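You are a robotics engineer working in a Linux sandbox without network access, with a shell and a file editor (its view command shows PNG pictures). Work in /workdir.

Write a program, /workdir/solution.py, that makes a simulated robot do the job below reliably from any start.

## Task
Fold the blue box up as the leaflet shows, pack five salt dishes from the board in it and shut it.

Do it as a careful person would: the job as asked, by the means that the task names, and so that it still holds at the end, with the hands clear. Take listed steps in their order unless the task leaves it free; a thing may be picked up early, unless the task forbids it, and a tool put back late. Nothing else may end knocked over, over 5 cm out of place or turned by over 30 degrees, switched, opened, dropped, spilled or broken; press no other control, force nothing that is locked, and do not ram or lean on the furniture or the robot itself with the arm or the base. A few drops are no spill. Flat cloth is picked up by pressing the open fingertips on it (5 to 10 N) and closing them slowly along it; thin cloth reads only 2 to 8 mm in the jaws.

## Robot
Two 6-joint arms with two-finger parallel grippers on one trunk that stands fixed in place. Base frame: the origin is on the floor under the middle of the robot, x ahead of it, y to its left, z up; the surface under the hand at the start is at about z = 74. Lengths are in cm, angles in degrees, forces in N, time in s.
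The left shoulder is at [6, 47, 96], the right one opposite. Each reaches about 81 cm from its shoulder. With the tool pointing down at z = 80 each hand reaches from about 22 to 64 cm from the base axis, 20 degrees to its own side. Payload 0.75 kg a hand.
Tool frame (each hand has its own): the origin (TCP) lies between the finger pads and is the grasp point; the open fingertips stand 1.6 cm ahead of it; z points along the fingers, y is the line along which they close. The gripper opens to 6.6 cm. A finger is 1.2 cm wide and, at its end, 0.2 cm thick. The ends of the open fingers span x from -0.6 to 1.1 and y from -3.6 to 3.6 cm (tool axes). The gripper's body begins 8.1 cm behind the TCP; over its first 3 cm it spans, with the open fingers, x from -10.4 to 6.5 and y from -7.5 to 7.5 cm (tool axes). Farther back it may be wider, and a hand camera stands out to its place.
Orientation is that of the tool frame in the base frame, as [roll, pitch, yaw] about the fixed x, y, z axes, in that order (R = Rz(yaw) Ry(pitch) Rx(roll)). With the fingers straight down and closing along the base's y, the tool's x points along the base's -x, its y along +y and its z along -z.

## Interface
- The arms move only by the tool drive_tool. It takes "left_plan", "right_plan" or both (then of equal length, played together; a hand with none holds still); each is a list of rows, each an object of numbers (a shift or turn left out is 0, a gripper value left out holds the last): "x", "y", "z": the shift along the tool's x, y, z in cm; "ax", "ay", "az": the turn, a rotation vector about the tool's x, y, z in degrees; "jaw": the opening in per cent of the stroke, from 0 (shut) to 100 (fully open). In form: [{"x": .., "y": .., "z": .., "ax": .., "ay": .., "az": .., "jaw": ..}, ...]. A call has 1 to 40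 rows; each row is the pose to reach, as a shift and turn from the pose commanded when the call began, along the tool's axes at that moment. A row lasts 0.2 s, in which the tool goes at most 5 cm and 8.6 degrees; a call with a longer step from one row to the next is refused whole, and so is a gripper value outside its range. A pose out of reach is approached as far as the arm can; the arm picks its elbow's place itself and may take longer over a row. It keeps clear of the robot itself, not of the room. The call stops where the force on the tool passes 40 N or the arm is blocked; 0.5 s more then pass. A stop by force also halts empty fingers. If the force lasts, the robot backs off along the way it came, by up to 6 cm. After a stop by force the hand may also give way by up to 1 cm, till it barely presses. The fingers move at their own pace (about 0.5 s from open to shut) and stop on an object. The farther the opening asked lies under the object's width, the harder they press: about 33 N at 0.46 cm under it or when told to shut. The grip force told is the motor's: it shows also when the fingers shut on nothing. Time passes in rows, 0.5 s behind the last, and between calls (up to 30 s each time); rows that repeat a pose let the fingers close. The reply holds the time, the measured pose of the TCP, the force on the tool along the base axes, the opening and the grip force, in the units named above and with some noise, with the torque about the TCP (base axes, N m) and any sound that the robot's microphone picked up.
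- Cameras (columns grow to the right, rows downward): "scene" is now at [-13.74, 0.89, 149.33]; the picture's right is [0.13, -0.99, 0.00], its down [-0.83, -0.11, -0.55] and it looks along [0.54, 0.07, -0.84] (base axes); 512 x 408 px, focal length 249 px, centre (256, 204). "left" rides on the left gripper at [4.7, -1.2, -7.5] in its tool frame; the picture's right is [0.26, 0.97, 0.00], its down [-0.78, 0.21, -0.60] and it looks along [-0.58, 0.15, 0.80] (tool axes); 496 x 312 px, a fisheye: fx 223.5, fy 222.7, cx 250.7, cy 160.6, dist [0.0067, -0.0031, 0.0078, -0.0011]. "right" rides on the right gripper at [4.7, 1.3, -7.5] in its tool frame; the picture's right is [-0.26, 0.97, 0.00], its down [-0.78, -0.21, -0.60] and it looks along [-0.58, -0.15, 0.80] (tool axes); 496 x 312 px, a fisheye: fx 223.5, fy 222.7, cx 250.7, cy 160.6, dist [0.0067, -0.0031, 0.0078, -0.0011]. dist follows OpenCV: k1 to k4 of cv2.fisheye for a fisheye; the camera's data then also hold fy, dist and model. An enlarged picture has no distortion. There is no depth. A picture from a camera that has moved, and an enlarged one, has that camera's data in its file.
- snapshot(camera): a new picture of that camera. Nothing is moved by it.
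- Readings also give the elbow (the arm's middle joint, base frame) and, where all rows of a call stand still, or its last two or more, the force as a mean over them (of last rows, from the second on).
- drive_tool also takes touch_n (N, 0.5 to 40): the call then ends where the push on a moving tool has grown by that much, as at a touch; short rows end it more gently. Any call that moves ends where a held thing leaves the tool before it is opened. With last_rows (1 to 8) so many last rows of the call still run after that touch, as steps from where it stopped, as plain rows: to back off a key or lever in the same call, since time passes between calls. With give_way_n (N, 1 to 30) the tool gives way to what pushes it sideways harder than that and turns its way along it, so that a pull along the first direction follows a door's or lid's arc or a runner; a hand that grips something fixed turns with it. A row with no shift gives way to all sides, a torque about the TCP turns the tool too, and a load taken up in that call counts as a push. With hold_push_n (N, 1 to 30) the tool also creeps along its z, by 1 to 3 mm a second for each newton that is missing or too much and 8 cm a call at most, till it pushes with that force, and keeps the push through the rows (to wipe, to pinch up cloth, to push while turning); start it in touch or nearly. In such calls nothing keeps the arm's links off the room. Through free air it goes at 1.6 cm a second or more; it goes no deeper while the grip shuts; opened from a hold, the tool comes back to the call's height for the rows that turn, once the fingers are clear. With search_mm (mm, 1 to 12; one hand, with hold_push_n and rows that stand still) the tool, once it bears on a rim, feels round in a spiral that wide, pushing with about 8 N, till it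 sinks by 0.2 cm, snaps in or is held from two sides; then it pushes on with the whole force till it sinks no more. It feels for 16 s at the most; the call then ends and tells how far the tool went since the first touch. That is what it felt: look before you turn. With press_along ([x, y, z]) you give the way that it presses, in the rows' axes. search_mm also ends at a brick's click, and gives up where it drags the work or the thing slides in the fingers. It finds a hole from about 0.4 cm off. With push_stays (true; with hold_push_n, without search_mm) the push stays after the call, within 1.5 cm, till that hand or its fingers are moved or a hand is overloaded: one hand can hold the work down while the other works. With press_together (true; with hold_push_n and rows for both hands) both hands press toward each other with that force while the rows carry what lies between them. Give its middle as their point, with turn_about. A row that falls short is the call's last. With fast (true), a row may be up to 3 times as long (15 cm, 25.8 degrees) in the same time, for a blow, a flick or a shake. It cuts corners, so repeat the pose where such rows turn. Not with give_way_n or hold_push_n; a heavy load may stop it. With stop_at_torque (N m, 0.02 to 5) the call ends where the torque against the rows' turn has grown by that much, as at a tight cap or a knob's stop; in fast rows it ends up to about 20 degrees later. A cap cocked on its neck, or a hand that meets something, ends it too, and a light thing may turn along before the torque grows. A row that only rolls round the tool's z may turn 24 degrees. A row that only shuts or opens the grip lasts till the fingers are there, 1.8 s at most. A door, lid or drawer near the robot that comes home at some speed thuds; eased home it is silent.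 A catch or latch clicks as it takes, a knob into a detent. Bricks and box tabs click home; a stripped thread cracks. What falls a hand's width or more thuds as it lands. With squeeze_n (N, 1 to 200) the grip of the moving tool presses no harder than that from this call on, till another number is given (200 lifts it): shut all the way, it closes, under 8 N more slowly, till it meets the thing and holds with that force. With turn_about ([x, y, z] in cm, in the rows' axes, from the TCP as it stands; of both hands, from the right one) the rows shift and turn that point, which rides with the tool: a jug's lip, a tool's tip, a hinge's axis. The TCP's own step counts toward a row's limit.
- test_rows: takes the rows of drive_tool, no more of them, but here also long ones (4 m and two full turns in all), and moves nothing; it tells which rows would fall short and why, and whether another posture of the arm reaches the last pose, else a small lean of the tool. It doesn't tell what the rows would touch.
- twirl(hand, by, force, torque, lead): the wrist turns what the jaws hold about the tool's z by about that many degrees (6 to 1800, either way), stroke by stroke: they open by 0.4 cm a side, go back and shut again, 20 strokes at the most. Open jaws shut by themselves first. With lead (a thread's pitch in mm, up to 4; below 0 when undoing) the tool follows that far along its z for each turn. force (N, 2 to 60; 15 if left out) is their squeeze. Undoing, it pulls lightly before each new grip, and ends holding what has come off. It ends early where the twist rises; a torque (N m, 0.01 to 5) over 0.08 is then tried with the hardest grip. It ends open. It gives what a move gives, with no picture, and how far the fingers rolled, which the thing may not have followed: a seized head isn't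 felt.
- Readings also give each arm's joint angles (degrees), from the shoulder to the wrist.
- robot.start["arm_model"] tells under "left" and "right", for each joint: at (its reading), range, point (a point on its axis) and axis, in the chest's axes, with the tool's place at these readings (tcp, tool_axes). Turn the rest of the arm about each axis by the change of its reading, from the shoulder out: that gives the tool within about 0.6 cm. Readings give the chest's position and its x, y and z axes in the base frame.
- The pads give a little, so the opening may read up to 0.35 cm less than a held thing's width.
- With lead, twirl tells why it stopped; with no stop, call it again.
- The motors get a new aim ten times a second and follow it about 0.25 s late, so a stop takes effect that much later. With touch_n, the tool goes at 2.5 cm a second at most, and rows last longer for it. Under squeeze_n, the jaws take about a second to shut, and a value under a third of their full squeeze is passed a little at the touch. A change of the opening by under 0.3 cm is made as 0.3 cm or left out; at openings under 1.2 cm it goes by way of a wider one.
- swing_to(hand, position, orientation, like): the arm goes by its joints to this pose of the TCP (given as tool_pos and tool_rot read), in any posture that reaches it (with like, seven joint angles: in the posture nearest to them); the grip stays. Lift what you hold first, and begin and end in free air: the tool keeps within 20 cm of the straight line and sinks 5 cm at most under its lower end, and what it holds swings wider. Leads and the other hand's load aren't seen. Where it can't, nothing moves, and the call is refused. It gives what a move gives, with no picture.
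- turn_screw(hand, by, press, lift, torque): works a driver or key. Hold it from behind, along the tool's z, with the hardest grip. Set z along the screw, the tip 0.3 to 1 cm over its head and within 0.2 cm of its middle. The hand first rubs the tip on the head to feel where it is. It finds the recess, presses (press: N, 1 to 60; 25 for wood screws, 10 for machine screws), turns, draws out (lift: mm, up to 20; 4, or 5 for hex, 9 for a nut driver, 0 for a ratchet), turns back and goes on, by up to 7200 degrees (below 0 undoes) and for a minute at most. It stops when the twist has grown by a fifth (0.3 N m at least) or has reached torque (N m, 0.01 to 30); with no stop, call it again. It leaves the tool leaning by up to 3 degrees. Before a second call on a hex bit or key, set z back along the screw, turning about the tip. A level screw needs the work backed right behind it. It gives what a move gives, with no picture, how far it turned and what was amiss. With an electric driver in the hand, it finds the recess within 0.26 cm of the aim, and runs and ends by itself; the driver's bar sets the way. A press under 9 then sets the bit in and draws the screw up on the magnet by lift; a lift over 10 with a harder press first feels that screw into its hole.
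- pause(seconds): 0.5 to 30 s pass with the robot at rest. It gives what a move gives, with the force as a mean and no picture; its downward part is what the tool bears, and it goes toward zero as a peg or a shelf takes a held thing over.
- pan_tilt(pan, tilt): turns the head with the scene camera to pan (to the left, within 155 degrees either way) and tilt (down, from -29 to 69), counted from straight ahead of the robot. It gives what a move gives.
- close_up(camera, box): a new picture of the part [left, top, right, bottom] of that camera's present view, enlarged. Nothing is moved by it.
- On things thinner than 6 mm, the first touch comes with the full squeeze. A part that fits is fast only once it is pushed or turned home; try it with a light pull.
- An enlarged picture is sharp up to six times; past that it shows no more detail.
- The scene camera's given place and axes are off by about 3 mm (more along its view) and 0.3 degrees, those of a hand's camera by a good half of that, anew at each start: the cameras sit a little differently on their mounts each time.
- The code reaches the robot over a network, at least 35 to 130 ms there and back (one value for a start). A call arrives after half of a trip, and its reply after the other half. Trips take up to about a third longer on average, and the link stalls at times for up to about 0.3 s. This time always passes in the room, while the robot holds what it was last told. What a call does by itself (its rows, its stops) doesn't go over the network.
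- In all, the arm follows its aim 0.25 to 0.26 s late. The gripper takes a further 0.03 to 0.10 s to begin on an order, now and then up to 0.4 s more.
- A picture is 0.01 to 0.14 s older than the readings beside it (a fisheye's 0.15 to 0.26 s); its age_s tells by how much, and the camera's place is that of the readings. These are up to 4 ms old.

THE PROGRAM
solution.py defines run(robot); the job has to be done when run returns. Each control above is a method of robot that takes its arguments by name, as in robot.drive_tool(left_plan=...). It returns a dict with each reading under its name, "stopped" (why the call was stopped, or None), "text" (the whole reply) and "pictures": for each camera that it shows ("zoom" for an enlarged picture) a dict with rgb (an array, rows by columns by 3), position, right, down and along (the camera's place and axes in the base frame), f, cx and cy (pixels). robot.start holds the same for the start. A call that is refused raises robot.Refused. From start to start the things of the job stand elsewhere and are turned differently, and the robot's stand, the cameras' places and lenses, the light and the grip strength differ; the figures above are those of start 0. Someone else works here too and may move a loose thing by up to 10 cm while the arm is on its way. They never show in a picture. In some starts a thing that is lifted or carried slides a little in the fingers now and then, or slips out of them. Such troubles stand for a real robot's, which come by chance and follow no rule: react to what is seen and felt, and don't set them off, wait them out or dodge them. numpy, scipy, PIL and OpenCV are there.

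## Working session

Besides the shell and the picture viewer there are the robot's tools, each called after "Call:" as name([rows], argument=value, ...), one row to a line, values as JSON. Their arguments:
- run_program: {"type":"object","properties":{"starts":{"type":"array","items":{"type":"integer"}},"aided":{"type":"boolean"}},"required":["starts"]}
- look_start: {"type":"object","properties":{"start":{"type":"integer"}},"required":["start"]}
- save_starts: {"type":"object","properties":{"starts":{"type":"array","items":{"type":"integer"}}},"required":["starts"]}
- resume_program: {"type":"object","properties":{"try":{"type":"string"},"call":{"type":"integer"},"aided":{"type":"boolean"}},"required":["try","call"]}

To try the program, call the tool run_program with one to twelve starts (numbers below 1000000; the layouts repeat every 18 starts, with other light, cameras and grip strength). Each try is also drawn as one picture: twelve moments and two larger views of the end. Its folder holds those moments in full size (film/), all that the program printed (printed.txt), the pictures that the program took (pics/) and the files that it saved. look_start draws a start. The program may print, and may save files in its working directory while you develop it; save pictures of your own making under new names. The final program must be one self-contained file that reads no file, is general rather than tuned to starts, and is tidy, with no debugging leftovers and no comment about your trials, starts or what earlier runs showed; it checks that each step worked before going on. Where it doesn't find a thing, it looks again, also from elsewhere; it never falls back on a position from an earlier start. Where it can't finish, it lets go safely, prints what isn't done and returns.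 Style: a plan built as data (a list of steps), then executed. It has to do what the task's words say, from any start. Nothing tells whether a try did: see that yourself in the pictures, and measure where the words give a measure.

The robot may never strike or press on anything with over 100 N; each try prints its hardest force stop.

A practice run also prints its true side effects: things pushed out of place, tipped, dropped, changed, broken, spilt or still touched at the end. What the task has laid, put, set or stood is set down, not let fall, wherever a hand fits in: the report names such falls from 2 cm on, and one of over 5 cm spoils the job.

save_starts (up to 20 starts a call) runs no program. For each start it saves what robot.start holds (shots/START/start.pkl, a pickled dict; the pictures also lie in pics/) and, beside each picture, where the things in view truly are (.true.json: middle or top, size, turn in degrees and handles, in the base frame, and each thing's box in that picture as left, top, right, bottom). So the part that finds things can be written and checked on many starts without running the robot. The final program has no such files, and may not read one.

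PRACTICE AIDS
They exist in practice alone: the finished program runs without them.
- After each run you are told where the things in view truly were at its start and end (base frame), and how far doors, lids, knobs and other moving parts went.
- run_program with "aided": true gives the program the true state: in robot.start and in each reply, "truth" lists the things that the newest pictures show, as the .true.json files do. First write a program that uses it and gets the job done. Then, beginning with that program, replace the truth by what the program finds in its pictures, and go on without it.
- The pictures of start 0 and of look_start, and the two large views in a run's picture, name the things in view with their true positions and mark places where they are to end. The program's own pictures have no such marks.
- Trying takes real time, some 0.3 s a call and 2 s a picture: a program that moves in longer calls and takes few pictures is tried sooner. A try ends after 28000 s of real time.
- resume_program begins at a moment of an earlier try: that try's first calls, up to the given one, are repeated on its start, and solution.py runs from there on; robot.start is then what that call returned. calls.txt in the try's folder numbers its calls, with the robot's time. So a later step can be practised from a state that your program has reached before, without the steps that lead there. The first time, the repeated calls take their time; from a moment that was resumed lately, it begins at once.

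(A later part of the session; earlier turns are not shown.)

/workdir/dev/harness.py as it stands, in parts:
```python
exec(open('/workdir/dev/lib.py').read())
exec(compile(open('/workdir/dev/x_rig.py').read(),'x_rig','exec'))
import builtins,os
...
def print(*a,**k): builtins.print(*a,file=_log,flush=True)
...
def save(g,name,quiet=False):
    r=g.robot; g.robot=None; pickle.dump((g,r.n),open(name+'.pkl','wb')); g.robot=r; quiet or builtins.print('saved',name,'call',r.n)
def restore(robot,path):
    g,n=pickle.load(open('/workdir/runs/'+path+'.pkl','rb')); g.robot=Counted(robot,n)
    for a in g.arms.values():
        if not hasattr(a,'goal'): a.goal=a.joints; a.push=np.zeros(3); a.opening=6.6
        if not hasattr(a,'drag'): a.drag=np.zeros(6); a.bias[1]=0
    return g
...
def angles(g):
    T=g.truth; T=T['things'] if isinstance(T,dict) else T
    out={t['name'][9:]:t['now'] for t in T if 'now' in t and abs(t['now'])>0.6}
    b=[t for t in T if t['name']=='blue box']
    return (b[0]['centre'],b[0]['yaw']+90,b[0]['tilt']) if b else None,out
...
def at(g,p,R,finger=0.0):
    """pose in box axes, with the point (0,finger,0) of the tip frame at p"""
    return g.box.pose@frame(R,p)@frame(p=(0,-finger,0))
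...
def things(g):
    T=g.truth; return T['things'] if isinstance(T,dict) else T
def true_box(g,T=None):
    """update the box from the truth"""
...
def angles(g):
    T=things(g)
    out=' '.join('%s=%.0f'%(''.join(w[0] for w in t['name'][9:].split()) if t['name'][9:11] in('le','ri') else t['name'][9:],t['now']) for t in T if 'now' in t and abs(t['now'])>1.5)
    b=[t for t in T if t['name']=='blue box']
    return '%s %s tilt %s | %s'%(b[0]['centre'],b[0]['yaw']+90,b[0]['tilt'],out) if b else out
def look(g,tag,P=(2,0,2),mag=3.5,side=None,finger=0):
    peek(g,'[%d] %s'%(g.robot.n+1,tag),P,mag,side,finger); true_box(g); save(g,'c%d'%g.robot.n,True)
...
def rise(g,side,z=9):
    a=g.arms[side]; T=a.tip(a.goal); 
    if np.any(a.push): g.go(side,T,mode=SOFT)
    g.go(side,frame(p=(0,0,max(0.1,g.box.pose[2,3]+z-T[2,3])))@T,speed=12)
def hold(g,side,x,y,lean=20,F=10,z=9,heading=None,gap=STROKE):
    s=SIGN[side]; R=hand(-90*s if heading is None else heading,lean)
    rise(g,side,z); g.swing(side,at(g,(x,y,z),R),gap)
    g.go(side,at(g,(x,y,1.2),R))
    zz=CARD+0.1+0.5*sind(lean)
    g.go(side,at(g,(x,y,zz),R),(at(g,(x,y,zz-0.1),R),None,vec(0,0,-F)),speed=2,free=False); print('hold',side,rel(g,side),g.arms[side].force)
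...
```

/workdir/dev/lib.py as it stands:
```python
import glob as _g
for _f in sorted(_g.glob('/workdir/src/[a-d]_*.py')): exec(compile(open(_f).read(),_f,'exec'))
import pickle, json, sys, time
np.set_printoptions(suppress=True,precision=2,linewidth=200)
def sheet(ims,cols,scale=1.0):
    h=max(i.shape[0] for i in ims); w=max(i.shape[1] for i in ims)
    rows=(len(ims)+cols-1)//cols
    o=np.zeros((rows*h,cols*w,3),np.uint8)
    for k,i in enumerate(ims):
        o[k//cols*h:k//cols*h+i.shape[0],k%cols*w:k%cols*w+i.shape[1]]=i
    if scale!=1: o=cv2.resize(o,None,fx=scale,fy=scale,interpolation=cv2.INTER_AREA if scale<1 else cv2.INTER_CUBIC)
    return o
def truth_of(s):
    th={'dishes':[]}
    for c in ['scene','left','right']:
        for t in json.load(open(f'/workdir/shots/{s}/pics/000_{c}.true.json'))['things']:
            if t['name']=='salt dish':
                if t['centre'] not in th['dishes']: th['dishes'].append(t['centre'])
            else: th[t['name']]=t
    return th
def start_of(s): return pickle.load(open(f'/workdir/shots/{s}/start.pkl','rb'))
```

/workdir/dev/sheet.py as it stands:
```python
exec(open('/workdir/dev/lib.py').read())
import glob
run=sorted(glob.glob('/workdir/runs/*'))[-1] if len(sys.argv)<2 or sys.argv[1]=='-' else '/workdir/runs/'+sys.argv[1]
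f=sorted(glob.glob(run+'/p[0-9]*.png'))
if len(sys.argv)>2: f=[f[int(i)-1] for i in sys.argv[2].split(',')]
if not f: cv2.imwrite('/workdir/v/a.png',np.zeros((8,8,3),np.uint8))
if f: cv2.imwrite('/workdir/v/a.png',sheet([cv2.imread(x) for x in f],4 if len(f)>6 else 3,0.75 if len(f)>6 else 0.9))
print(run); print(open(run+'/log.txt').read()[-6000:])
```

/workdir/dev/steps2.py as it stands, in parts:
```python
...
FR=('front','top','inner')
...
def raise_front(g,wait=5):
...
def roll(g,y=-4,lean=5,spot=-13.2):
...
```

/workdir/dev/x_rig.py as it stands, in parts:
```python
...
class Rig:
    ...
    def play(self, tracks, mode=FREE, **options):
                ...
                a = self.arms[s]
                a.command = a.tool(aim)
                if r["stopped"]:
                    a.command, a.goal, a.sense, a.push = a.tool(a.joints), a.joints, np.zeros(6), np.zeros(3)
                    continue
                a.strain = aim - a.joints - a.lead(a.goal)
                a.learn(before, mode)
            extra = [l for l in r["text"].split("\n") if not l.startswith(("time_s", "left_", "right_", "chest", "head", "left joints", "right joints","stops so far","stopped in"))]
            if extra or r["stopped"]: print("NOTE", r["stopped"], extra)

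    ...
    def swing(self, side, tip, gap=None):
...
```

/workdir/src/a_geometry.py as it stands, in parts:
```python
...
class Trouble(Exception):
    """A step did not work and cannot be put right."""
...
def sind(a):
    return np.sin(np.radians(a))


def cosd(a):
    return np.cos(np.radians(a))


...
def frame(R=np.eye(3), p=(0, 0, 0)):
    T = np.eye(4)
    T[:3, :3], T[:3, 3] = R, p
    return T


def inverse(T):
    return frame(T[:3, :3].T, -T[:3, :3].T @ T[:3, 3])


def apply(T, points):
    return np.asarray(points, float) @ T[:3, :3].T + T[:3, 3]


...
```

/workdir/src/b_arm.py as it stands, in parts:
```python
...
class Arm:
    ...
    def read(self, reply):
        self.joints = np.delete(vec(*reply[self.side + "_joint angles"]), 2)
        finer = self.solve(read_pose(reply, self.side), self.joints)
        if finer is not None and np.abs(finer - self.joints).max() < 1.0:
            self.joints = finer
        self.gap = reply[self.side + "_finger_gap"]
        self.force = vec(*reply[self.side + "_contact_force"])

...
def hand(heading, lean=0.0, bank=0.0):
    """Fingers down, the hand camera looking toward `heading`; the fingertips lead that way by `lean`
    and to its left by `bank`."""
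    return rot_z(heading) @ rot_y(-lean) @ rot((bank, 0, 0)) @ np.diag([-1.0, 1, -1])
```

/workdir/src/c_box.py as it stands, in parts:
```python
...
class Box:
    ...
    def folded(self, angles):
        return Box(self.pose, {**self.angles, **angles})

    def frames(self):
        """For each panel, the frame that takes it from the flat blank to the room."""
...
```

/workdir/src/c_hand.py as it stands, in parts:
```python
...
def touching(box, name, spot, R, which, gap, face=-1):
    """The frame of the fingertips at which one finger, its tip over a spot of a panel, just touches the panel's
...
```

Call:
resume_program(try="032_start8", call=197, aided=true)

```text
start 8: the program ran to its end; ended at 336 s after 41 calls; force stops 0; side effects: gift box is still touched; picture: runs/041_start8/film.png
truly, at the start (base frame, cm): blue box middle [35.4, -13.8, 74.1], turned -86.0 degrees; salt dish middle [46.4, 22.6, 76.4], turned -100.0 degrees; blue box inside top [35.6, -13.8, 74.3], turned -86.0 degrees; salt dish middle [33.2, 17.3, 76.4], turned -100.0 degrees; salt dish middle [38.5, 24.0, 76.4], turned -100.0 degrees; salt dish middle [41.1, 15.8, 76.4], turned -100.0 degrees; salt dish middle [30.6, 25.5, 76.4], turned -100.0 degrees; board middle [37.8, 20.3, 74.6], turned -100.0 degrees; blue box left side middle [34.2, 1.3, 74.1], turned to 0.0 degrees (shut 90.0, open 0.0); blue box left back ear middle [42.3, 1.9, 74.1], turned to 0.0 degrees (shut 90.0, open 0.0); blue box left front ear middle [26.0, 0.6, 74.1], turned to 0.0 degrees (shut 90.0, open 0.0); blue box back wall middle [43.5, -13.1, 74.1], turned to -0.0 degrees (shut 90.0, open 0.0); blue box front wall middle [27.3, -14.4, 74.1], turned to -0.0 degrees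 (shut 90.0, open 0.0); blue box wall top middle [25.0, -14.6, 74.1], turned to -0.0 degrees (shut 90.0, open 0.0); blue box inner wall middle [22.8, -14.8, 74.1], turned to 0.0 degrees (shut 90.0, open 0.0); blue box left lid wing middle [50.3, 1.6, 74.1], turned to 0.0 degrees (shut 90.0, open 0.0)
truly, at the end (base frame, cm): blue box middle [37.8, -11.7, 74.1], turned -76.0 degrees; salt dish middle [46.4, 22.6, 76.4], turned -100.0 degrees; blue box inside top [37.9, -11.6, 74.3], turned -76.0 degrees; salt dish middle [33.2, 17.3, 76.4], turned -100.0 degrees; salt dish middle [41.1, 15.8, 76.4], turned -100.0 degrees; salt dish middle [30.6, 25.5, 76.4], turned -100.0 degrees; blue box front wall middle [30.3, -13.6, 75.4], turned to 37.7 degrees (shut 90.0, open 0.0); blue box wall top middle [28.5, -14.0, 76.8], turned to 1.2 degrees (shut 90.0, open 0.0); blue box left front ear middle [29.0, -2.5, 76.4], turned to 81.3 degrees (shut 90.0, open 0.0); blue box inner wall middle [26.9, -14.5, 78.2], turned to 1.2 degrees (shut 90.0, open 0.0); blue box back wall middle [45.6, -9.6, 74.2], turned to 2.2 degrees (shut 90.0, open 0.0); blue box left side middle [34.4, 1.3, 76.1], turned to 81.6 degrees (shut 90.0, open 0.0); blue box right front ear middle [34.7, -23.9, 76.5], turned to 84.1 degrees (shut 90.0, open 0.0); blue box left back ear middle [40.9, 0.7, 76.4], turned to 82.6 degrees (shut 90.0, open 0.0); blue box right back ear middle [46.3, -21.1, 76.4], turned to 87.2 degrees (shut 90.0, open 0.0); blue box right side middle [41.1, -24.7, 76.1], turned to 80.3 degrees (shut 90.0, open 0.0)
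truly, parts that move: blue box left side turns from 90 (shut) to 0 (open) degrees: 0 at the start, 0 to 83.4 on the way, 81.6 at the end; blue box left back ear turns from 90 (shut) to 0 (open) degrees: 0 at the start, 0 to 82.7 on the way, 82.6 at the end; blue box left front ear turns from 90 (shut) to 0 (open) degrees: 0 at the start, 0 to 85.3 on the way, 81.3 at the end; blue box back wall turns from 90 (shut) to 0 (open) degrees: -0 at the start, -0.1 to 4.8 on the way, 2.2 at the end; blue box front wall turns from 90 (shut) to 0 (open) degrees: -0 at the start, -0 to 70.4 on the way, 37.7 at the end; blue box wall top turns from 90 (shut) to 0 (open) degrees: -0 at the start, -0 to 6 on the way, 1.2 at the end; blue box inner wall turns from 90 (shut) to 0 (open) degrees: 0 at the start, 0 to 5.5 on the way, 1.2 at the end; blue box left lid wing turns from 90 (shut) to 0 (open) degrees: 0 at the start, 0 to 0 on the way, 0 at the end
```

```bash
cd /workdir; python3 dev/sheet.py
```

```text
/workdir/runs/041_start8
hold left [-7.28  4.02  0.27] [-6.  15.9 16.6]
[211] pitch -30 [34.9, -14.0, 76.8] 3.0 tilt 24 | rs=80 rbe=90 front wall=24 lfe=81 rfe=84 ls=83 [  0.57 -13.54   4.79] [ 16.1   6.4 -14.3] 0.21
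[ 0.41 -1.07 -0.03 -0.72  0.31  1.12]
[214] pitch -50 [33.6, -14.1, 78.6] 2.0 tilt 42 | rs=79 rbe=90 front wall=42 lfe=81 rfe=84 ls=83 [ -1.57 -13.54   7.22] [ 16.1   6.4 -14.2] 0.21
[ 0.55 -0.44  0.06 -1.06 -0.04  1.79]
[216] back [35.7, -13.7, 74.4] 5.0 tilt 3 | rs=80 rbe=90 front wall=3 lfe=81 rfe=84 ls=83 [  2.41 -13.24   1.69] [-17.2  -7.1   6.8] 0.21
hold left [-1.84  3.08  0.33] [-7.9 18.1 17.7]
[225] let go [35.7, -13.7, 74.1] 5.0 tilt 0 | front wall=11 lfe=81 rbe=87 rs=80 ls=83 lbe=83
under [-13.51 -11.2    0.25]
 [42.5, 4.3, 2.8] [70.4, 5.6, 4.6] [69.7, 6.0, 5.5]
[236] up [38.3, -11.3, 74.2] 17.0 tilt 0 | front wall=70 wall top=6 rfe=85 inner wall=6 lfe=85 back wall=5 ls=82 lbe=83 rs=80 [ -9.3  -11.64   5.9 ] [-18.8 -13.8  -0.2] 6.59
[238] rel [37.8, -11.7, 74.1] 14.0 tilt 0 | front wall=38 lfe=81 back wall=2 ls=82 rfe=84 lbe=83 rbe=87
```

View /workdir/v/a.png

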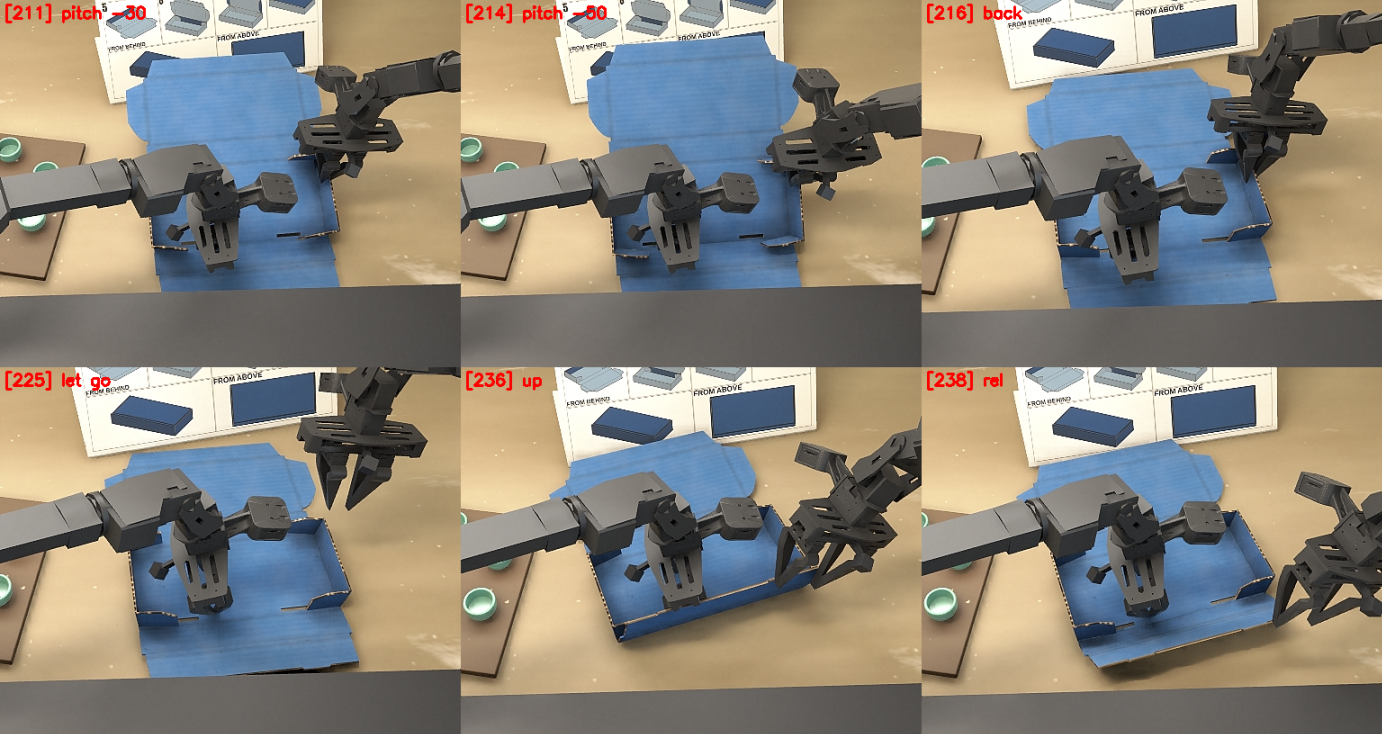

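```bash
cd /workdir; cat > solution.py <<'E'
import sys; sys.path.insert(0,'/workdir/dev')
from steps2 import *
def run(robot):
    g=restore(robot,'041_start8/c225')
    hold(g,'left',4.9,6,lean=20,F=16)
    g.swing('right',at(g,(-11,-14,9),hand(15,0,30)),6.6)
    raise_front(g)
    roll(g,y=-6)
E
```

```text
(no output)
```

Call:
resume_program(try="041_start8", call=225, aided=true)

```text
start 8: the program ran to its end; ended at 369 s after 39 calls; force stops 0; side effects: gift box is still touched; gift box back is still touched; picture: runs/042_start8/film.png
truly, at the start (base frame, cm): blue box middle [35.4, -13.8, 74.1], turned -86.0 degrees; salt dish middle [46.4, 22.6, 76.4], turned -100.0 degrees; blue box inside top [35.6, -13.8, 74.3], turned -86.0 degrees; salt dish middle [33.2, 17.3, 76.4], turned -100.0 degrees; salt dish middle [38.5, 24.0, 76.4], turned -100.0 degrees; salt dish middle [41.1, 15.8, 76.4], turned -100.0 degrees; salt dish middle [30.6, 25.5, 76.4], turned -100.0 degrees; board middle [37.8, 20.3, 74.6], turned -100.0 degrees; blue box left side middle [34.2, 1.3, 74.1], turned to 0.0 degrees (shut 90.0, open 0.0); blue box left back ear middle [42.3, 1.9, 74.1], turned to 0.0 degrees (shut 90.0, open 0.0); blue box left front ear middle [26.0, 0.6, 74.1], turned to 0.0 degrees (shut 90.0, open 0.0); blue box back wall middle [43.5, -13.1, 74.1], turned to -0.0 degrees (shut 90.0, open 0.0); blue box front wall middle [27.3, -14.4, 74.1], turned to -0.0 degrees (shut 90.0, open 0.0); blue box wall top middle [25.0, -14.6, 74.1], turned to -0.0 degrees (shut 90.0, open 0.0); blue box inner wall middle [22.8, -14.8, 74.1], turned to 0.0 degrees (shut 90.0, open 0.0); blue box left lid wing middle [50.3, 1.6, 74.1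], turned to 0.0 degrees (shut 90.0, open 0.0)
truly, at the end (base frame, cm): blue box middle [35.5, -13.2, 74.1], turned -87.0 degrees; salt dish middle [46.4, 22.6, 76.4], turned -100.0 degrees; blue box inside top [35.7, -13.2, 74.3], turned -87.0 degrees; salt dish middle [33.2, 17.3, 76.4], turned -100.0 degrees; salt dish middle [38.5, 24.0, 76.4], turned -100.0 degrees; salt dish middle [41.1, 15.8, 76.4], turned -100.0 degrees; salt dish middle [30.6, 25.5, 76.4], turned -100.0 degrees; blue box left back ear middle [40.9, -1.1, 76.7], turned to 82.7 degrees (shut 90.0, open 0.0); blue box back wall middle [43.6, -12.7, 74.1], turned to 0.0 degrees (shut 90.0, open 0.0); blue box left side middle [34.7, 0.6, 76.0], turned to 69.6 degrees (shut 90.0, open 0.0); blue box inner wall middle [25.3, -13.7, 79.2], turned to 0.8 degrees (shut 90.0, open 0.0); blue box right front ear middle [30.2, -25.1, 76.8], turned to 88.2 degrees (shut 90.0, open 0.0); blue box wall top middle [26.5, -13.7, 77.3], turned to 7.5 degrees (shut 90.0, open 0.0); blue box front wall middle [28.0, -13.6, 75.6], turned to 47.9 degrees (shut 90.0, open 0.0); blue box left front ear middle [29.0, -2.0, 76.8], turned to 88.1 degrees (shut 90.0, open 0.0); blue box lid middle [51.2, -12.3, 74.2], turned to 0.0 degrees (shut 90.0, open 0.0)
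truly, parts that move: blue box left side turns from 90 (shut) to 0 (open) degrees: 0 at the start, 0 to 83.4 on the way, 69.6 at the end; blue box left back ear turns from 90 (shut) to 0 (open) degrees: 0 at the start, 0 to 82.7 on the way, 82.7 at the end; blue box left front ear turns from 90 (shut) to 0 (open) degrees: 0 at the start, 0 to 150.6 on the way, 88.1 at the end; blue box back wall turns from 90 (shut) to 0 (open) degrees: -0 at the start, -0.1 to 0.6 on the way, 0 at the end; blue box front wall turns from 90 (shut) to 0 (open) degrees: -0 at the start, -0 to 108.6 on the way, 47.9 at the end; blue box wall top turns from 90 (shut) to 0 (open) degrees: -0 at the start, -0 to 22.7 on the way, 7.5 at the end; blue box inner wall turns from 90 (shut) to 0 (open) degrees: 0 at the start, 0 to 11.4 on the way, 0.8 at the end; blue box left lid wing turns from 90 (shut) to 0 (open) degrees: 0 at the start, 0 to 0.1 on the way, 0.1 at the end
```

```bash
cd /workdir; python3 dev/sheet.py
```

```text
/workdir/runs/042_start8
hold left [4.91 6.05 0.42] [ 3.1 -5.7 15.6]
under [-13.51 -11.2    0.25]
 [39.3, 4.5, 3.2] [39.3, 5.4, 3.9] [104.1, 22.7, 11.4]
[242] up [35.5, -13.2, 74.1] 3.0 tilt 0 | lbe=83 rfe=149 ls=63 rs=63 inner wall=8 wall top=18 lfe=149 front wall=109 [ -3.92 -11.67   5.92] [-20.6 -10.6   8.2] 6.53
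[244] rel [35.5, -13.2, 74.1] 3.0 tilt 0 | lbe=83 rfe=88 ls=70 lfe=88 rs=69
[250] roll [90. 25. 22.] [35.5, -13.2, 74.1] 3.0 tilt 0 | lbe=83 wall top=8 rfe=88 front wall=61 ls=70 rs=69 lfe=88 [-5.25 -5.86  6.28] [ 8.3 10.2 -7.6] 2.12
2.12
[252] roll [90. 45. 45.] [35.5, -13.2, 74.1] 3.0 tilt 0 | lbe=83 rfe=88 wall top=8 front wall=56 ls=70 rs=69 lfe=88 [-4.82 -5.93  4.08] [-0.7 -0.2  7.8] 3.17
3.17
[254] roll [90. 60. 60.] [35.5, -13.2, 74.1] 3.0 tilt 0 | lbe=83 rfe=88 wall top=8 front wall=55 ls=70 rs=69 lfe=88 [-4.87 -5.82  2.97] [ -8.8 -10.1   3.1] 3.17
3.17
[256] roll [90. 75. 75.] [35.5, -13.2, 74.1] 3.0 tilt 0 | lbe=83 rfe=88 front wall=55 wall top=8 ls=70 rs=69 lfe=88 [-5.22 -5.81  2.13] [-9.8 -8.8  3.4] 2.08
2.08
[258] roll [90. 86. 86.] [35.5, -13.2, 74.1] 3.0 tilt 0 | lbe=83 rfe=88 front wall=55 wall top=8 ls=70 rs=69 lfe=88 [-5.83 -5.98  1.68] [ 0.6 -1.1  5.2] 1.18
1.18
[261] pinch [35.5, -13.2, 74.1] 3.0 tilt 0 | lbe=83 rfe=88 front wall=55 wall top=8 ls=70 rs=69 lfe=88 [-5.94 -5.94  1.58] [ 1.2 -0.8  5.7] 0.57
[264] rel [35.5, -13.2, 74.1] 3.0 tilt 0 | lbe=83 ls=70 rfe=88 wall top=8 front wall=48 lfe=88
```

View /workdir/v/a.png

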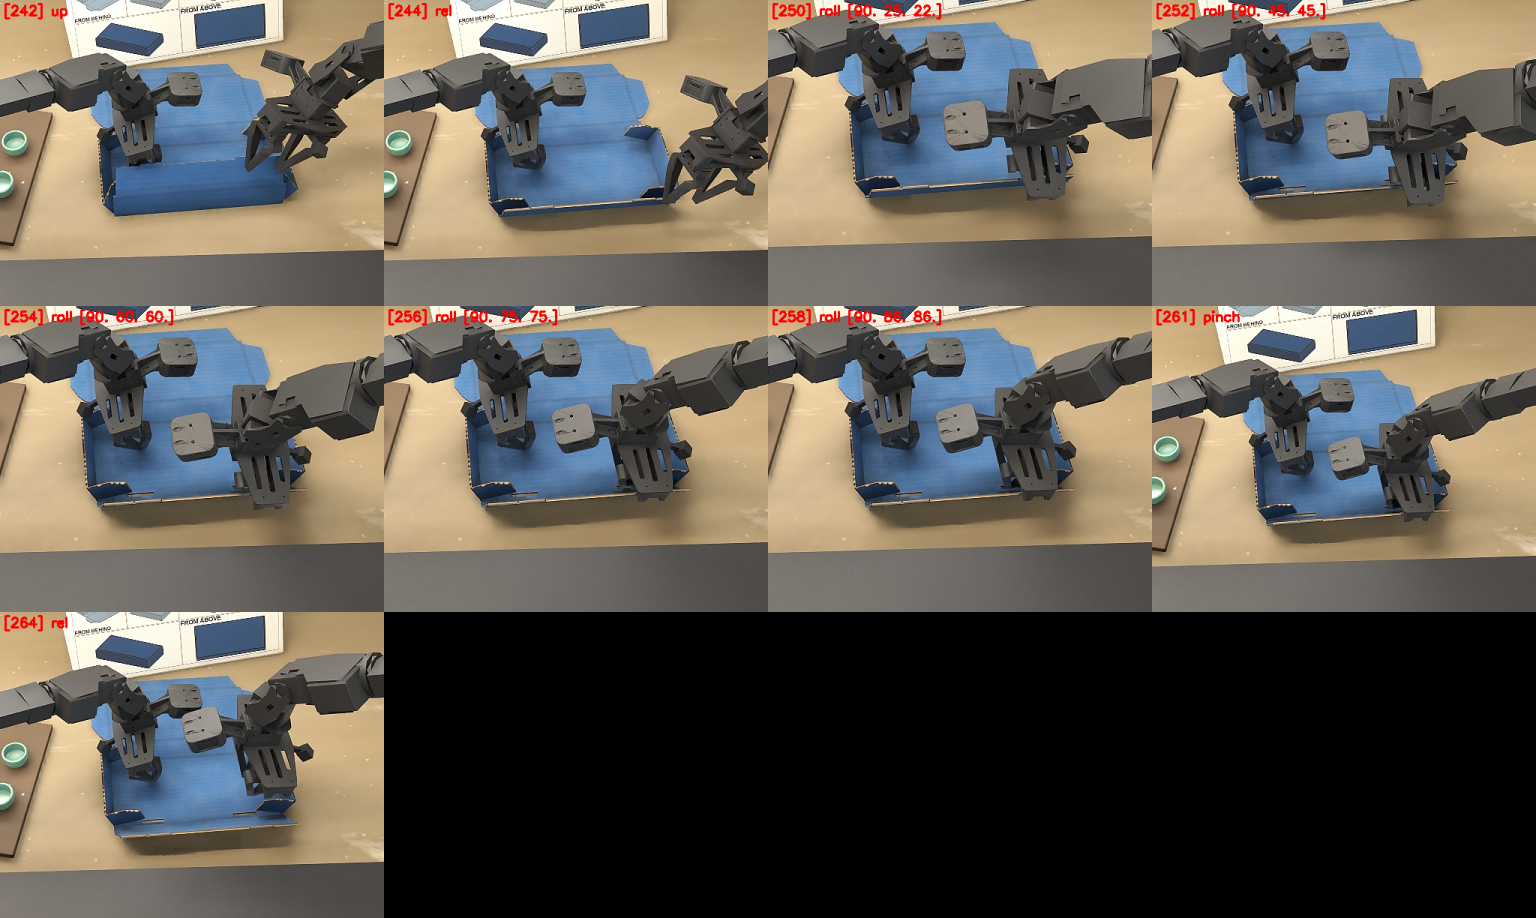

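```bash
cd /workdir; cat >> dev/steps2.py <<'E'
def more(g,cams=('scene','right','left')):
    T={}
    for c in cams:
        g.truth=g.robot.snapshot(camera=c)['truth']
        for t in things(g): T[t['name']+str(t.get('centre') if 'dish' in t['name'] else '')]=t
    g.truth=list(T.values()); true_box(g); save(g,'c%d'%g.robot.n,True); return '[%d] '%g.robot.n+angles(g)
def raise_front(g,wait=4):
    side='right'; R=hand(15,0,30); base=g.box.folded({}); A0=vec(*[base.angles[n] for n in FR])
    def pose(A,y=-11.2,off=0):
        b=base.folded(dict(zip(FR,A))); T=touching(b,'inner',(-12.9,y),R,-1,6.6)
        return frame(p=-off*b.frames()['inner'][:3,2])@T
    T=pose(A0,off=0.3); T[2,3]=max(T[2,3],base.pose[2,3]+0.25+3.3*sind(30))
    out=frame(p=-3*base.pose[:3,1])
    g.go(side,out@T,fine=1); g.go(side,T,speed=4)
    A1=vec(90,8,6)
    g.go(side,*[pose(A0+(A1-A0)*u) for u in np.linspace(0.1,1,12)],speed=6,mode=STIFF)
    g.robot.pause(seconds=wait); print('up',more(g))
    g.go(side,*[pose(A0+(A1-A0)*u) for u in (0.85,0.7,0.55,0.45)],out@pose(A0+(A1-A0)*0.45),speed=6); print('rel',more(g))
def roll(g,y=-6,lean=5,spot=-13.2,stages=(15,45,75,105,135,160,172)):
    side='right'; base=g.box.folded({}); F0=base.angles['front']
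    def pose(S,off=0,up=0):
        """S<0: the front wall is still that far short of upright"""
        A=(90+min(S,0),np.interp(S,[F0-90,0,20,130,180],[1,7,20,92,90]),np.interp(S,[F0-90,0,20,130,180],[1,5,8,38,90]))
        tilt=np.interp(S,[-40,0,45,100],[0,22,25,0]); R=hand(90,lean,-tilt)
        b=base.folded(dict(zip(FR,A))); T=touching(b,'inner',(spot,y),R,-1,0.0)
        T=frame(p=up*Z_AXIS-off*b.frames()['inner'][:3,2])@T
        x=apply(inverse(base.pose),T[:3,3])[0]; gap=max(0,(x+HALF_X+np.interp(S,[95,125],[0.8,0.17]))/cosd(tilt))
        return T@frame(p=(0,gap/2,0)),gap
    S0=F0-90
    rise(g,side,11); g.swing(side,pose(S0,0.8,5)[0],0); g.go(side,pose(S0,0.8),fine=1)
    for S in stages:
        g.go(side,*[pose(u) for u in np.linspace(S0,S,7)[1:]],speed=5,mode=STIFF); S0=S
        look(g,'roll %s'%S,P=(-3,0,2),mag=4,side=side)
    T=pose(180)[0]
    g.go(side,(T,0.6),speed=3,mode=STIFF,hold=3); g.robot.pause(seconds=2); look(g,'pinch',side=side)
    g.go(side,(T,3.0),speed=3); rise(g,side,9); look(g,'rel'); print(more(g))
E
cat > solution.py <<'E'
import sys; sys.path.insert(0,'/workdir/dev')
from steps2 import *
def run(robot):
    g=restore(robot,'041_start8/c225')
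    hold(g,'left',4.9,6,lean=20,F=16)
    g.swing('right',at(g,(-11,-14,9),hand(15,0,30)),6.6)
    raise_front(g); g.box.angles['front']=min(g.box.angles['front'],55)
    roll(g)
E
```

```text
(no output)
```

Call:
resume_program(try="041_start8", call=225, aided=true)

```text
start 8: the program ran to its end; ended at 371 s after 45 calls; force stops 1, the hardest at 41 N; side effects: none; picture: runs/043_start8/film.png
truly, at the start (base frame, cm): blue box middle [35.4, -13.8, 74.1], turned -86.0 degrees; salt dish middle [46.4, 22.6, 76.4], turned -100.0 degrees; blue box inside top [35.6, -13.8, 74.3], turned -86.0 degrees; salt dish middle [33.2, 17.3, 76.4], turned -100.0 degrees; salt dish middle [38.5, 24.0, 76.4], turned -100.0 degrees; salt dish middle [41.1, 15.8, 76.4], turned -100.0 degrees; salt dish middle [30.6, 25.5, 76.4], turned -100.0 degrees; board middle [37.8, 20.3, 74.6], turned -100.0 degrees; blue box left side middle [34.2, 1.3, 74.1], turned to 0.0 degrees (shut 90.0, open 0.0); blue box left back ear middle [42.3, 1.9, 74.1], turned to 0.0 degrees (shut 90.0, open 0.0); blue box left front ear middle [26.0, 0.6, 74.1], turned to 0.0 degrees (shut 90.0, open 0.0); blue box back wall middle [43.5, -13.1, 74.1], turned to -0.0 degrees (shut 90.0, open 0.0); blue box front wall middle [27.3, -14.4, 74.1], turned to -0.0 degrees (shut 90.0, open 0.0); blue box wall top middle [25.0, -14.6, 74.1], turned to -0.0 degrees (shut 90.0, open 0.0); blue box inner wall middle [22.8, -14.8, 74.1], turned to 0.0 degrees (shut 90.0, open 0.0); blue box left lid wing middle [50.3, 1.6, 74.1], turned to 0.0 degrees (shut 90.0, open 0.0)
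truly, at the end (base frame, cm): blue box middle [36.3, -11.3, 74.2], turned -88.0 degrees; blue box inside top [36.5, -11.3, 74.3], turned -88.0 degrees; salt dish middle [33.2, 17.3, 76.4], turned -100.0 degrees; salt dish middle [38.5, 24.0, 76.4], turned -100.0 degrees; salt dish middle [41.1, 15.8, 76.4], turned -100.0 degrees; salt dish middle [30.6, 25.5, 76.4], turned -100.0 degrees; blue box back wall middle [44.5, -11.0, 74.2], turned to -0.0 degrees (shut 90.0, open 0.0); blue box left back ear middle [42.0, 0.1, 76.3], turned to 82.6 degrees (shut 90.0, open 0.0); blue box left side middle [35.8, 2.0, 76.1], turned to 82.8 degrees (shut 90.0, open 0.0); blue box right side middle [36.9, -24.6, 76.1], turned to 86.1 degrees (shut 90.0, open 0.0); blue box left front ear middle [29.7, -0.6, 76.4], turned to 81.2 degrees (shut 90.0, open 0.0); blue box right front ear middle [30.7, -22.5, 76.2], turned to 83.5 degrees (shut 90.0, open 0.0); blue box lid middle [52.1, -10.7, 74.2], turned to 0.1 degrees (shut 90.0, open 0.0); blue box front wall middle [28.3, -11.7, 74.7], turned to 16.2 degrees (shut 90.0, open 0.0); blue box right back ear middle [42.7, -22.2, 76.2], turned to 87.2 degrees (shut 90.0, open 0.0); blue box wall top middle [26.1, -11.8, 75.3], turned to -1.1 degrees (shut 90.0, open 0.0)
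truly, parts that move: blue box left side turns from 90 (shut) to 0 (open) degrees: 0 at the start, 0 to 83.4 on the way, 82.8 at the end; blue box left back ear turns from 90 (shut) to 0 (open) degrees: 0 at the start, 0 to 82.7 on the way, 82.6 at the end; blue box left front ear turns from 90 (shut) to 0 (open) degrees: 0 at the start, 0 to 81.2 on the way, 81.2 at the end; blue box back wall turns from 90 (shut) to 0 (open) degrees: -0 at the start, -0.2 to 0.1 on the way, -0 at the end; blue box front wall turns from 90 (shut) to 0 (open) degrees: -0 at the start, -0 to 22.3 on the way, 16.2 at the end; blue box wall top turns from 90 (shut) to 0 (open) degrees: -0 at the start, -1.1 to 1.3 on the way, -1.1 at the end; blue box inner wall turns from 90 (shut) to 0 (open) degrees: 0 at the start, -0.6 to 1.4 on the way, -0.6 at the end; blue box left lid wing turns from 90 (shut) to 0 (open) degrees: 0 at the start, 0 to 1.3 on the way, 1.3 at the end
```

```bash
cd /workdir; python3 dev/sheet.py
```

```text
/workdir/runs/043_start8
hold left [4.94 6.02 0.43] [ 1.3 -3.2 15.4]
NOTE stopped in row 3 (right hand): the force on the tool passed its limit at 41 N (the readings are from after the stop); the commanded pose is now the measured one []
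up [239] [35.6, -13.3, 74.2] 4.0 tilt 0 | lbe=83 rfe=84 ls=83 front wall=13 lfe=81
rel [243] [36.0, -12.3, 74.2] 3.0 tilt 0 | lbe=83 rfe=84 ls=83 lfe=81 front wall=22 rs=80
NOTE None ["right hand out of reach, approached as far as the arm can: row 11 (row 11: the arm would meet the robot's body; short by 0.6 cm and 3.0 degrees)"]
NOTE None ["right hand out of reach, approached as far as the arm can: row 3 (row 3: the arm would meet the robot's body; short by 0.4 cm and 0.0 degrees)"]
[249] roll 15 [36.5, -11.9, 74.2] 3.0 tilt 0 | lbe=83 ls=83 rfe=84 rs=80 lfe=81 front wall=16 [ -5.28 -14.26   9.66] [2.4 0.9 7.3] 1.93
[251] roll 45 [36.5, -11.9, 74.2] 3.0 tilt 0 | lbe=83 rfe=84 ls=83 rs=80 lfe=81 front wall=16 rbe=87 [ -5.22 -14.6    8.35] [2.  0.9 7.8] 3.34
[253] roll 75 [36.5, -11.9, 74.2] 3.0 tilt 0 | lbe=83 rfe=84 rs=80 ls=83 lfe=81 rbe=87 front wall=16 [ -4.94 -15.6    6.81] [-11.5  -7.1   0.8] 3.63
[255] roll 105 [36.5, -11.9, 74.2] 3.0 tilt 0 | lbe=83 rfe=84 rs=80 ls=83 lfe=81 rbe=87 front wall=16 [ -4.64 -15.76   5.41] [-11.8  -5.7   2.9] 3.63
[257] roll 135 [36.5, -11.9, 74.2] 3.0 tilt 0 | rfe=84 rs=80 lbe=83 ls=83 lfe=81 rbe=87 front wall=16 [ -5.05 -15.16   4.11] [ 2.8 -0.5  5.9] 2.62
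[259] roll 160 [36.6, -11.8, 74.2] 4.0 tilt 0 | rfe=84 rs=82 lbe=83 ls=83 rbe=87 lfe=81 front wall=16 [ -5.01 -14.71   3.62] [ 3.3 -1.  15.2] 1.76
[261] roll 172 [36.6, -11.7, 74.2] 4.0 tilt 0 | rfe=84 rs=86 lbe=83 ls=83 lfe=81 rbe=87 front wall=16 [ -5.22 -14.38   3.66] [ 0.3 -2.6 27.3] 1.49
[264] pinch [36.6, -11.7, 74.2] 4.0 tilt 0 | rfe=84 rs=86 lbe=83 ls=83 lfe=81 rbe=87 front wall=16 [ -5.44 -14.61   2.77] [-7.2 -4.8  5.5] 0.57
[267] rel [36.3, -11.3, 74.2] 2.0 tilt 0 | lbe=83 ls=83 rs=86 lfe=81 rfe=84 front wall=16 rbe=87
[270] [36.3, -11.3, 74.2] 2.0 tilt 0 | lbe=83 ls=83 rs=86 lfe=81 rfe=84 front wall=16 rbe=87
```

View /workdir/v/a.png

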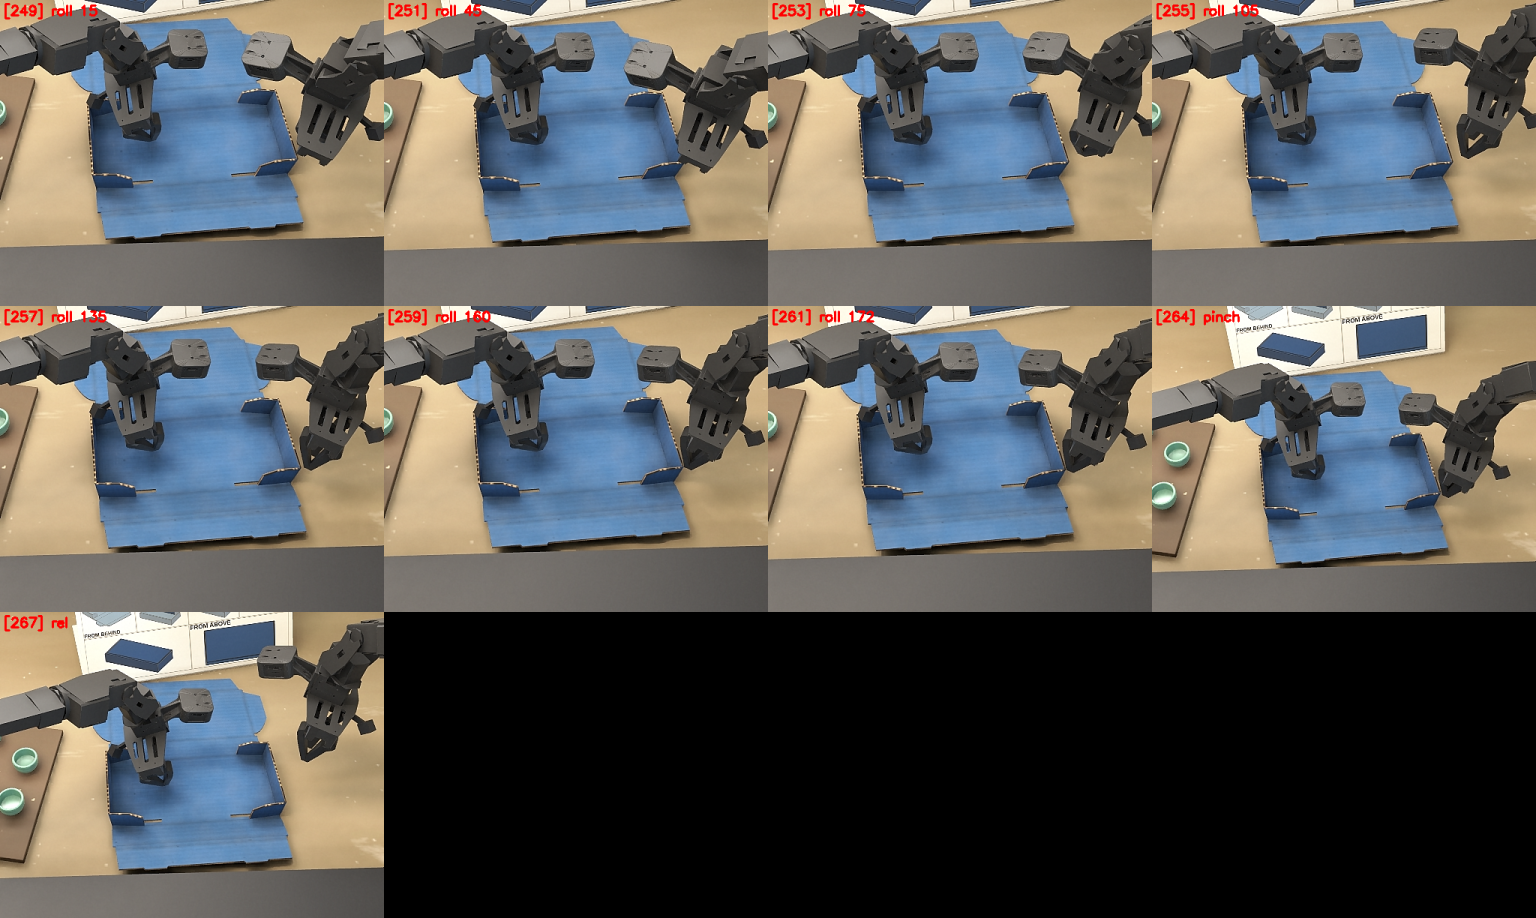

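```bash
cd /workdir; sed -i "s/side='right'; R=hand(15,0,30); base/side='right'; R=hand(0,0,20); base/; s/base.pose\[2,3\]+0.25+3.3\*sind(30))$/base.pose[2,3]+0.25+3.3*sind(20))/; s/np.linspace(0.1,1,12)\],speed=6/np.linspace(0.1,1,12)],speed=3/" dev/steps2.py
python3 - <<'E'
s=open('/workdir/dev/x_rig.py').read()
s=s.replace('''print("NOTE", r["stopped"], extra)''','''print("NOTE", r["stopped"], extra, [self.arms[s].force for s in SIDES]); raise Trouble("note")''')
open('/workdir/dev/x_rig.py','w').write(s)
E
sed -i 's/hand(15,0,30)/hand(0,0,20)/' solution.py
```

```text
(no output)
```

Call:
resume_program(try="041_start8", call=225, aided=true)

```text
start 8: the program crashed; ended at 333 s after 10 calls; force stops 1, the hardest at 49 N; side effects: gift box is still touched; gift box inner is still touched; picture: runs/044_start8/film.png
truly, at the start (base frame, cm): blue box middle [35.4, -13.8, 74.1], turned -86.0 degrees; salt dish middle [46.4, 22.6, 76.4], turned -100.0 degrees; blue box inside top [35.6, -13.8, 74.3], turned -86.0 degrees; salt dish middle [33.2, 17.3, 76.4], turned -100.0 degrees; salt dish middle [38.5, 24.0, 76.4], turned -100.0 degrees; salt dish middle [41.1, 15.8, 76.4], turned -100.0 degrees; salt dish middle [30.6, 25.5, 76.4], turned -100.0 degrees; board middle [37.8, 20.3, 74.6], turned -100.0 degrees; blue box left side middle [34.2, 1.3, 74.1], turned to 0.0 degrees (shut 90.0, open 0.0); blue box left back ear middle [42.3, 1.9, 74.1], turned to 0.0 degrees (shut 90.0, open 0.0); blue box left front ear middle [26.0, 0.6, 74.1], turned to 0.0 degrees (shut 90.0, open 0.0); blue box back wall middle [43.5, -13.1, 74.1], turned to -0.0 degrees (shut 90.0, open 0.0); blue box front wall middle [27.3, -14.4,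 74.1], turned to -0.0 degrees (shut 90.0, open 0.0); blue box wall top middle [25.0, -14.6, 74.1], turned to -0.0 degrees (shut 90.0, open 0.0); blue box inner wall middle [22.8, -14.8, 74.1], turned to 0.0 degrees (shut 90.0, open 0.0); blue box left lid wing middle [50.3, 1.6, 74.1], turned to 0.0 degrees (shut 90.0, open 0.0)
truly, at the end (base frame, cm): blue box middle [35.6, -13.4, 74.1], turned -86.0 degrees; blue box inside top [35.8, -13.4, 74.3], turned -86.0 degrees; salt dish middle [33.2, 17.3, 76.4], turned -100.0 degrees; salt dish middle [38.5, 24.0, 76.4], turned -100.0 degrees; salt dish middle [41.1, 15.8, 76.4], turned -100.0 degrees; salt dish middle [30.6, 25.5, 76.4], turned -100.0 degrees; blue box left back ear middle [40.9, -1.9, 76.3], turned to 82.7 degrees (shut 90.0, open 0.0); blue box right front ear middle [30.3, -24.9, 76.5], turned to 83.6 degrees (shut 90.0, open 0.0); blue box back wall middle [43.7, -12.9, 74.1], turned to 0.0 degrees (shut 90.0, open 0.0); blue box left side middle [34.7, -0.1, 76.1], turned to 83.4 degrees (shut 90.0, open 0.0); blue box inner wall middle [23.2, -14.3, 75.5], turned to -0.0 degrees (shut 90.0, open 0.0); blue box wall top middle [25.3, -14.2, 75.0], turned to 0.3 degrees (shut 90.0, open 0.0); blue box front wall middle [27.6, -14.0, 74.6], turned to 11.8 degrees (shut 90.0, open 0.0); blue box left front ear middle [28.7, -2.9, 76.4], turned to 80.7 degrees (shut 90.0, open 0.0); blue box lid middle [51.3, -12.4, 74.2], turned to 0.1 degrees (shut 90.0, open 0.0); blue box left lid wing middle [50.6, 1.7, 74.2], turned to 0.0 degrees (shut 90.0, open 0.0)
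truly, parts that move: blue box left side turns from 90 (shut) to 0 (open) degrees: 0 at the start, 0 to 83.4 on the way, 83.4 at the end; blue box left back ear turns from 90 (shut) to 0 (open) degrees: 0 at the start, 0 to 82.7 on the way, 82.7 at the end; blue box left front ear turns from 90 (shut) to 0 (open) degrees: 0 at the start, 0 to 80.7 on the way, 80.7 at the end; blue box back wall turns from 90 (shut) to 0 (open) degrees: -0 at the start, -0 to 0.1 on the way, 0 at the end; blue box front wall turns from 90 (shut) to 0 (open) degrees: -0 at the start, -0 to 11.8 on the way, 11.8 at the end; blue box wall top turns from 90 (shut) to 0 (open) degrees: -0 at the start, -0 to 0.4 on the way, 0.3 at the end; blue box inner wall turns from 90 (shut) to 0 (open) degrees: 0 at the start, 0 to 0 on the way, -0 at the end; blue box left lid wing turns from 90 (shut) to 0 (open) degrees: 0 at the start, 0 to 0 on the way, 0 at the end
Traceback (most recent call last):
  File "solution.py", line 7, in run
    raise_front(g); g.box.angles['front']=min(g.box.angles['front'],55)
    ~~~~~~~~~~~^^^
  File "/workdir/dev/steps2.py", line 140, in raise_front
    g.go(side,*[pose(A0+(A1-A0)*u) for u in np.linspace(0.1,1,12)],speed=3,mode=STIFF)
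    ~~~~^^^^^^^^^^^^^^^^^^^^^^^^^^^^^^^^^^^^^^^^^^^^^^^^^^^^^^^^^^^^^^^^^^^^^^^^^^^^^^
  File "x_rig", line 63, in go
    im=v.rgb[:,:,::-1].copy(); cv2.putText(im,tag,(5,20),0,0.6,(0,0,255),2); cv2.imwrite('p%02d.png'%_k[0],im)
        ^^^^^^^^^^^^^^^^^^^^^^^^^^^^^^^^^^^^^^^^^^^^^^^^
  File "x_rig", line 40, in play
    v=snap(g,side); m=locate_camera(g.box,v)
    
harness.Trouble: note
```

```bash
cd /workdir; python3 dev/sheet.py
```

```text
/workdir/runs/044_start8
hold left [4.91 6.11 0.42] [  9.8 -15.6  16.7]
NOTE stopped in row 2 (right hand): the force on the tool passed its limit at 49 N (the readings are from after the stop); the commanded pose is now the measured one ["right hand out of reach, approached as far as the arm can: row 2 (row 2: the arm would meet the robot's body; short by 0.3 cm and 0.0 degrees)"] [array([-2.4,  4. ,  2.5]), array([-1.2, -0.4,  0.3])]
```

View /workdir/v/a.png

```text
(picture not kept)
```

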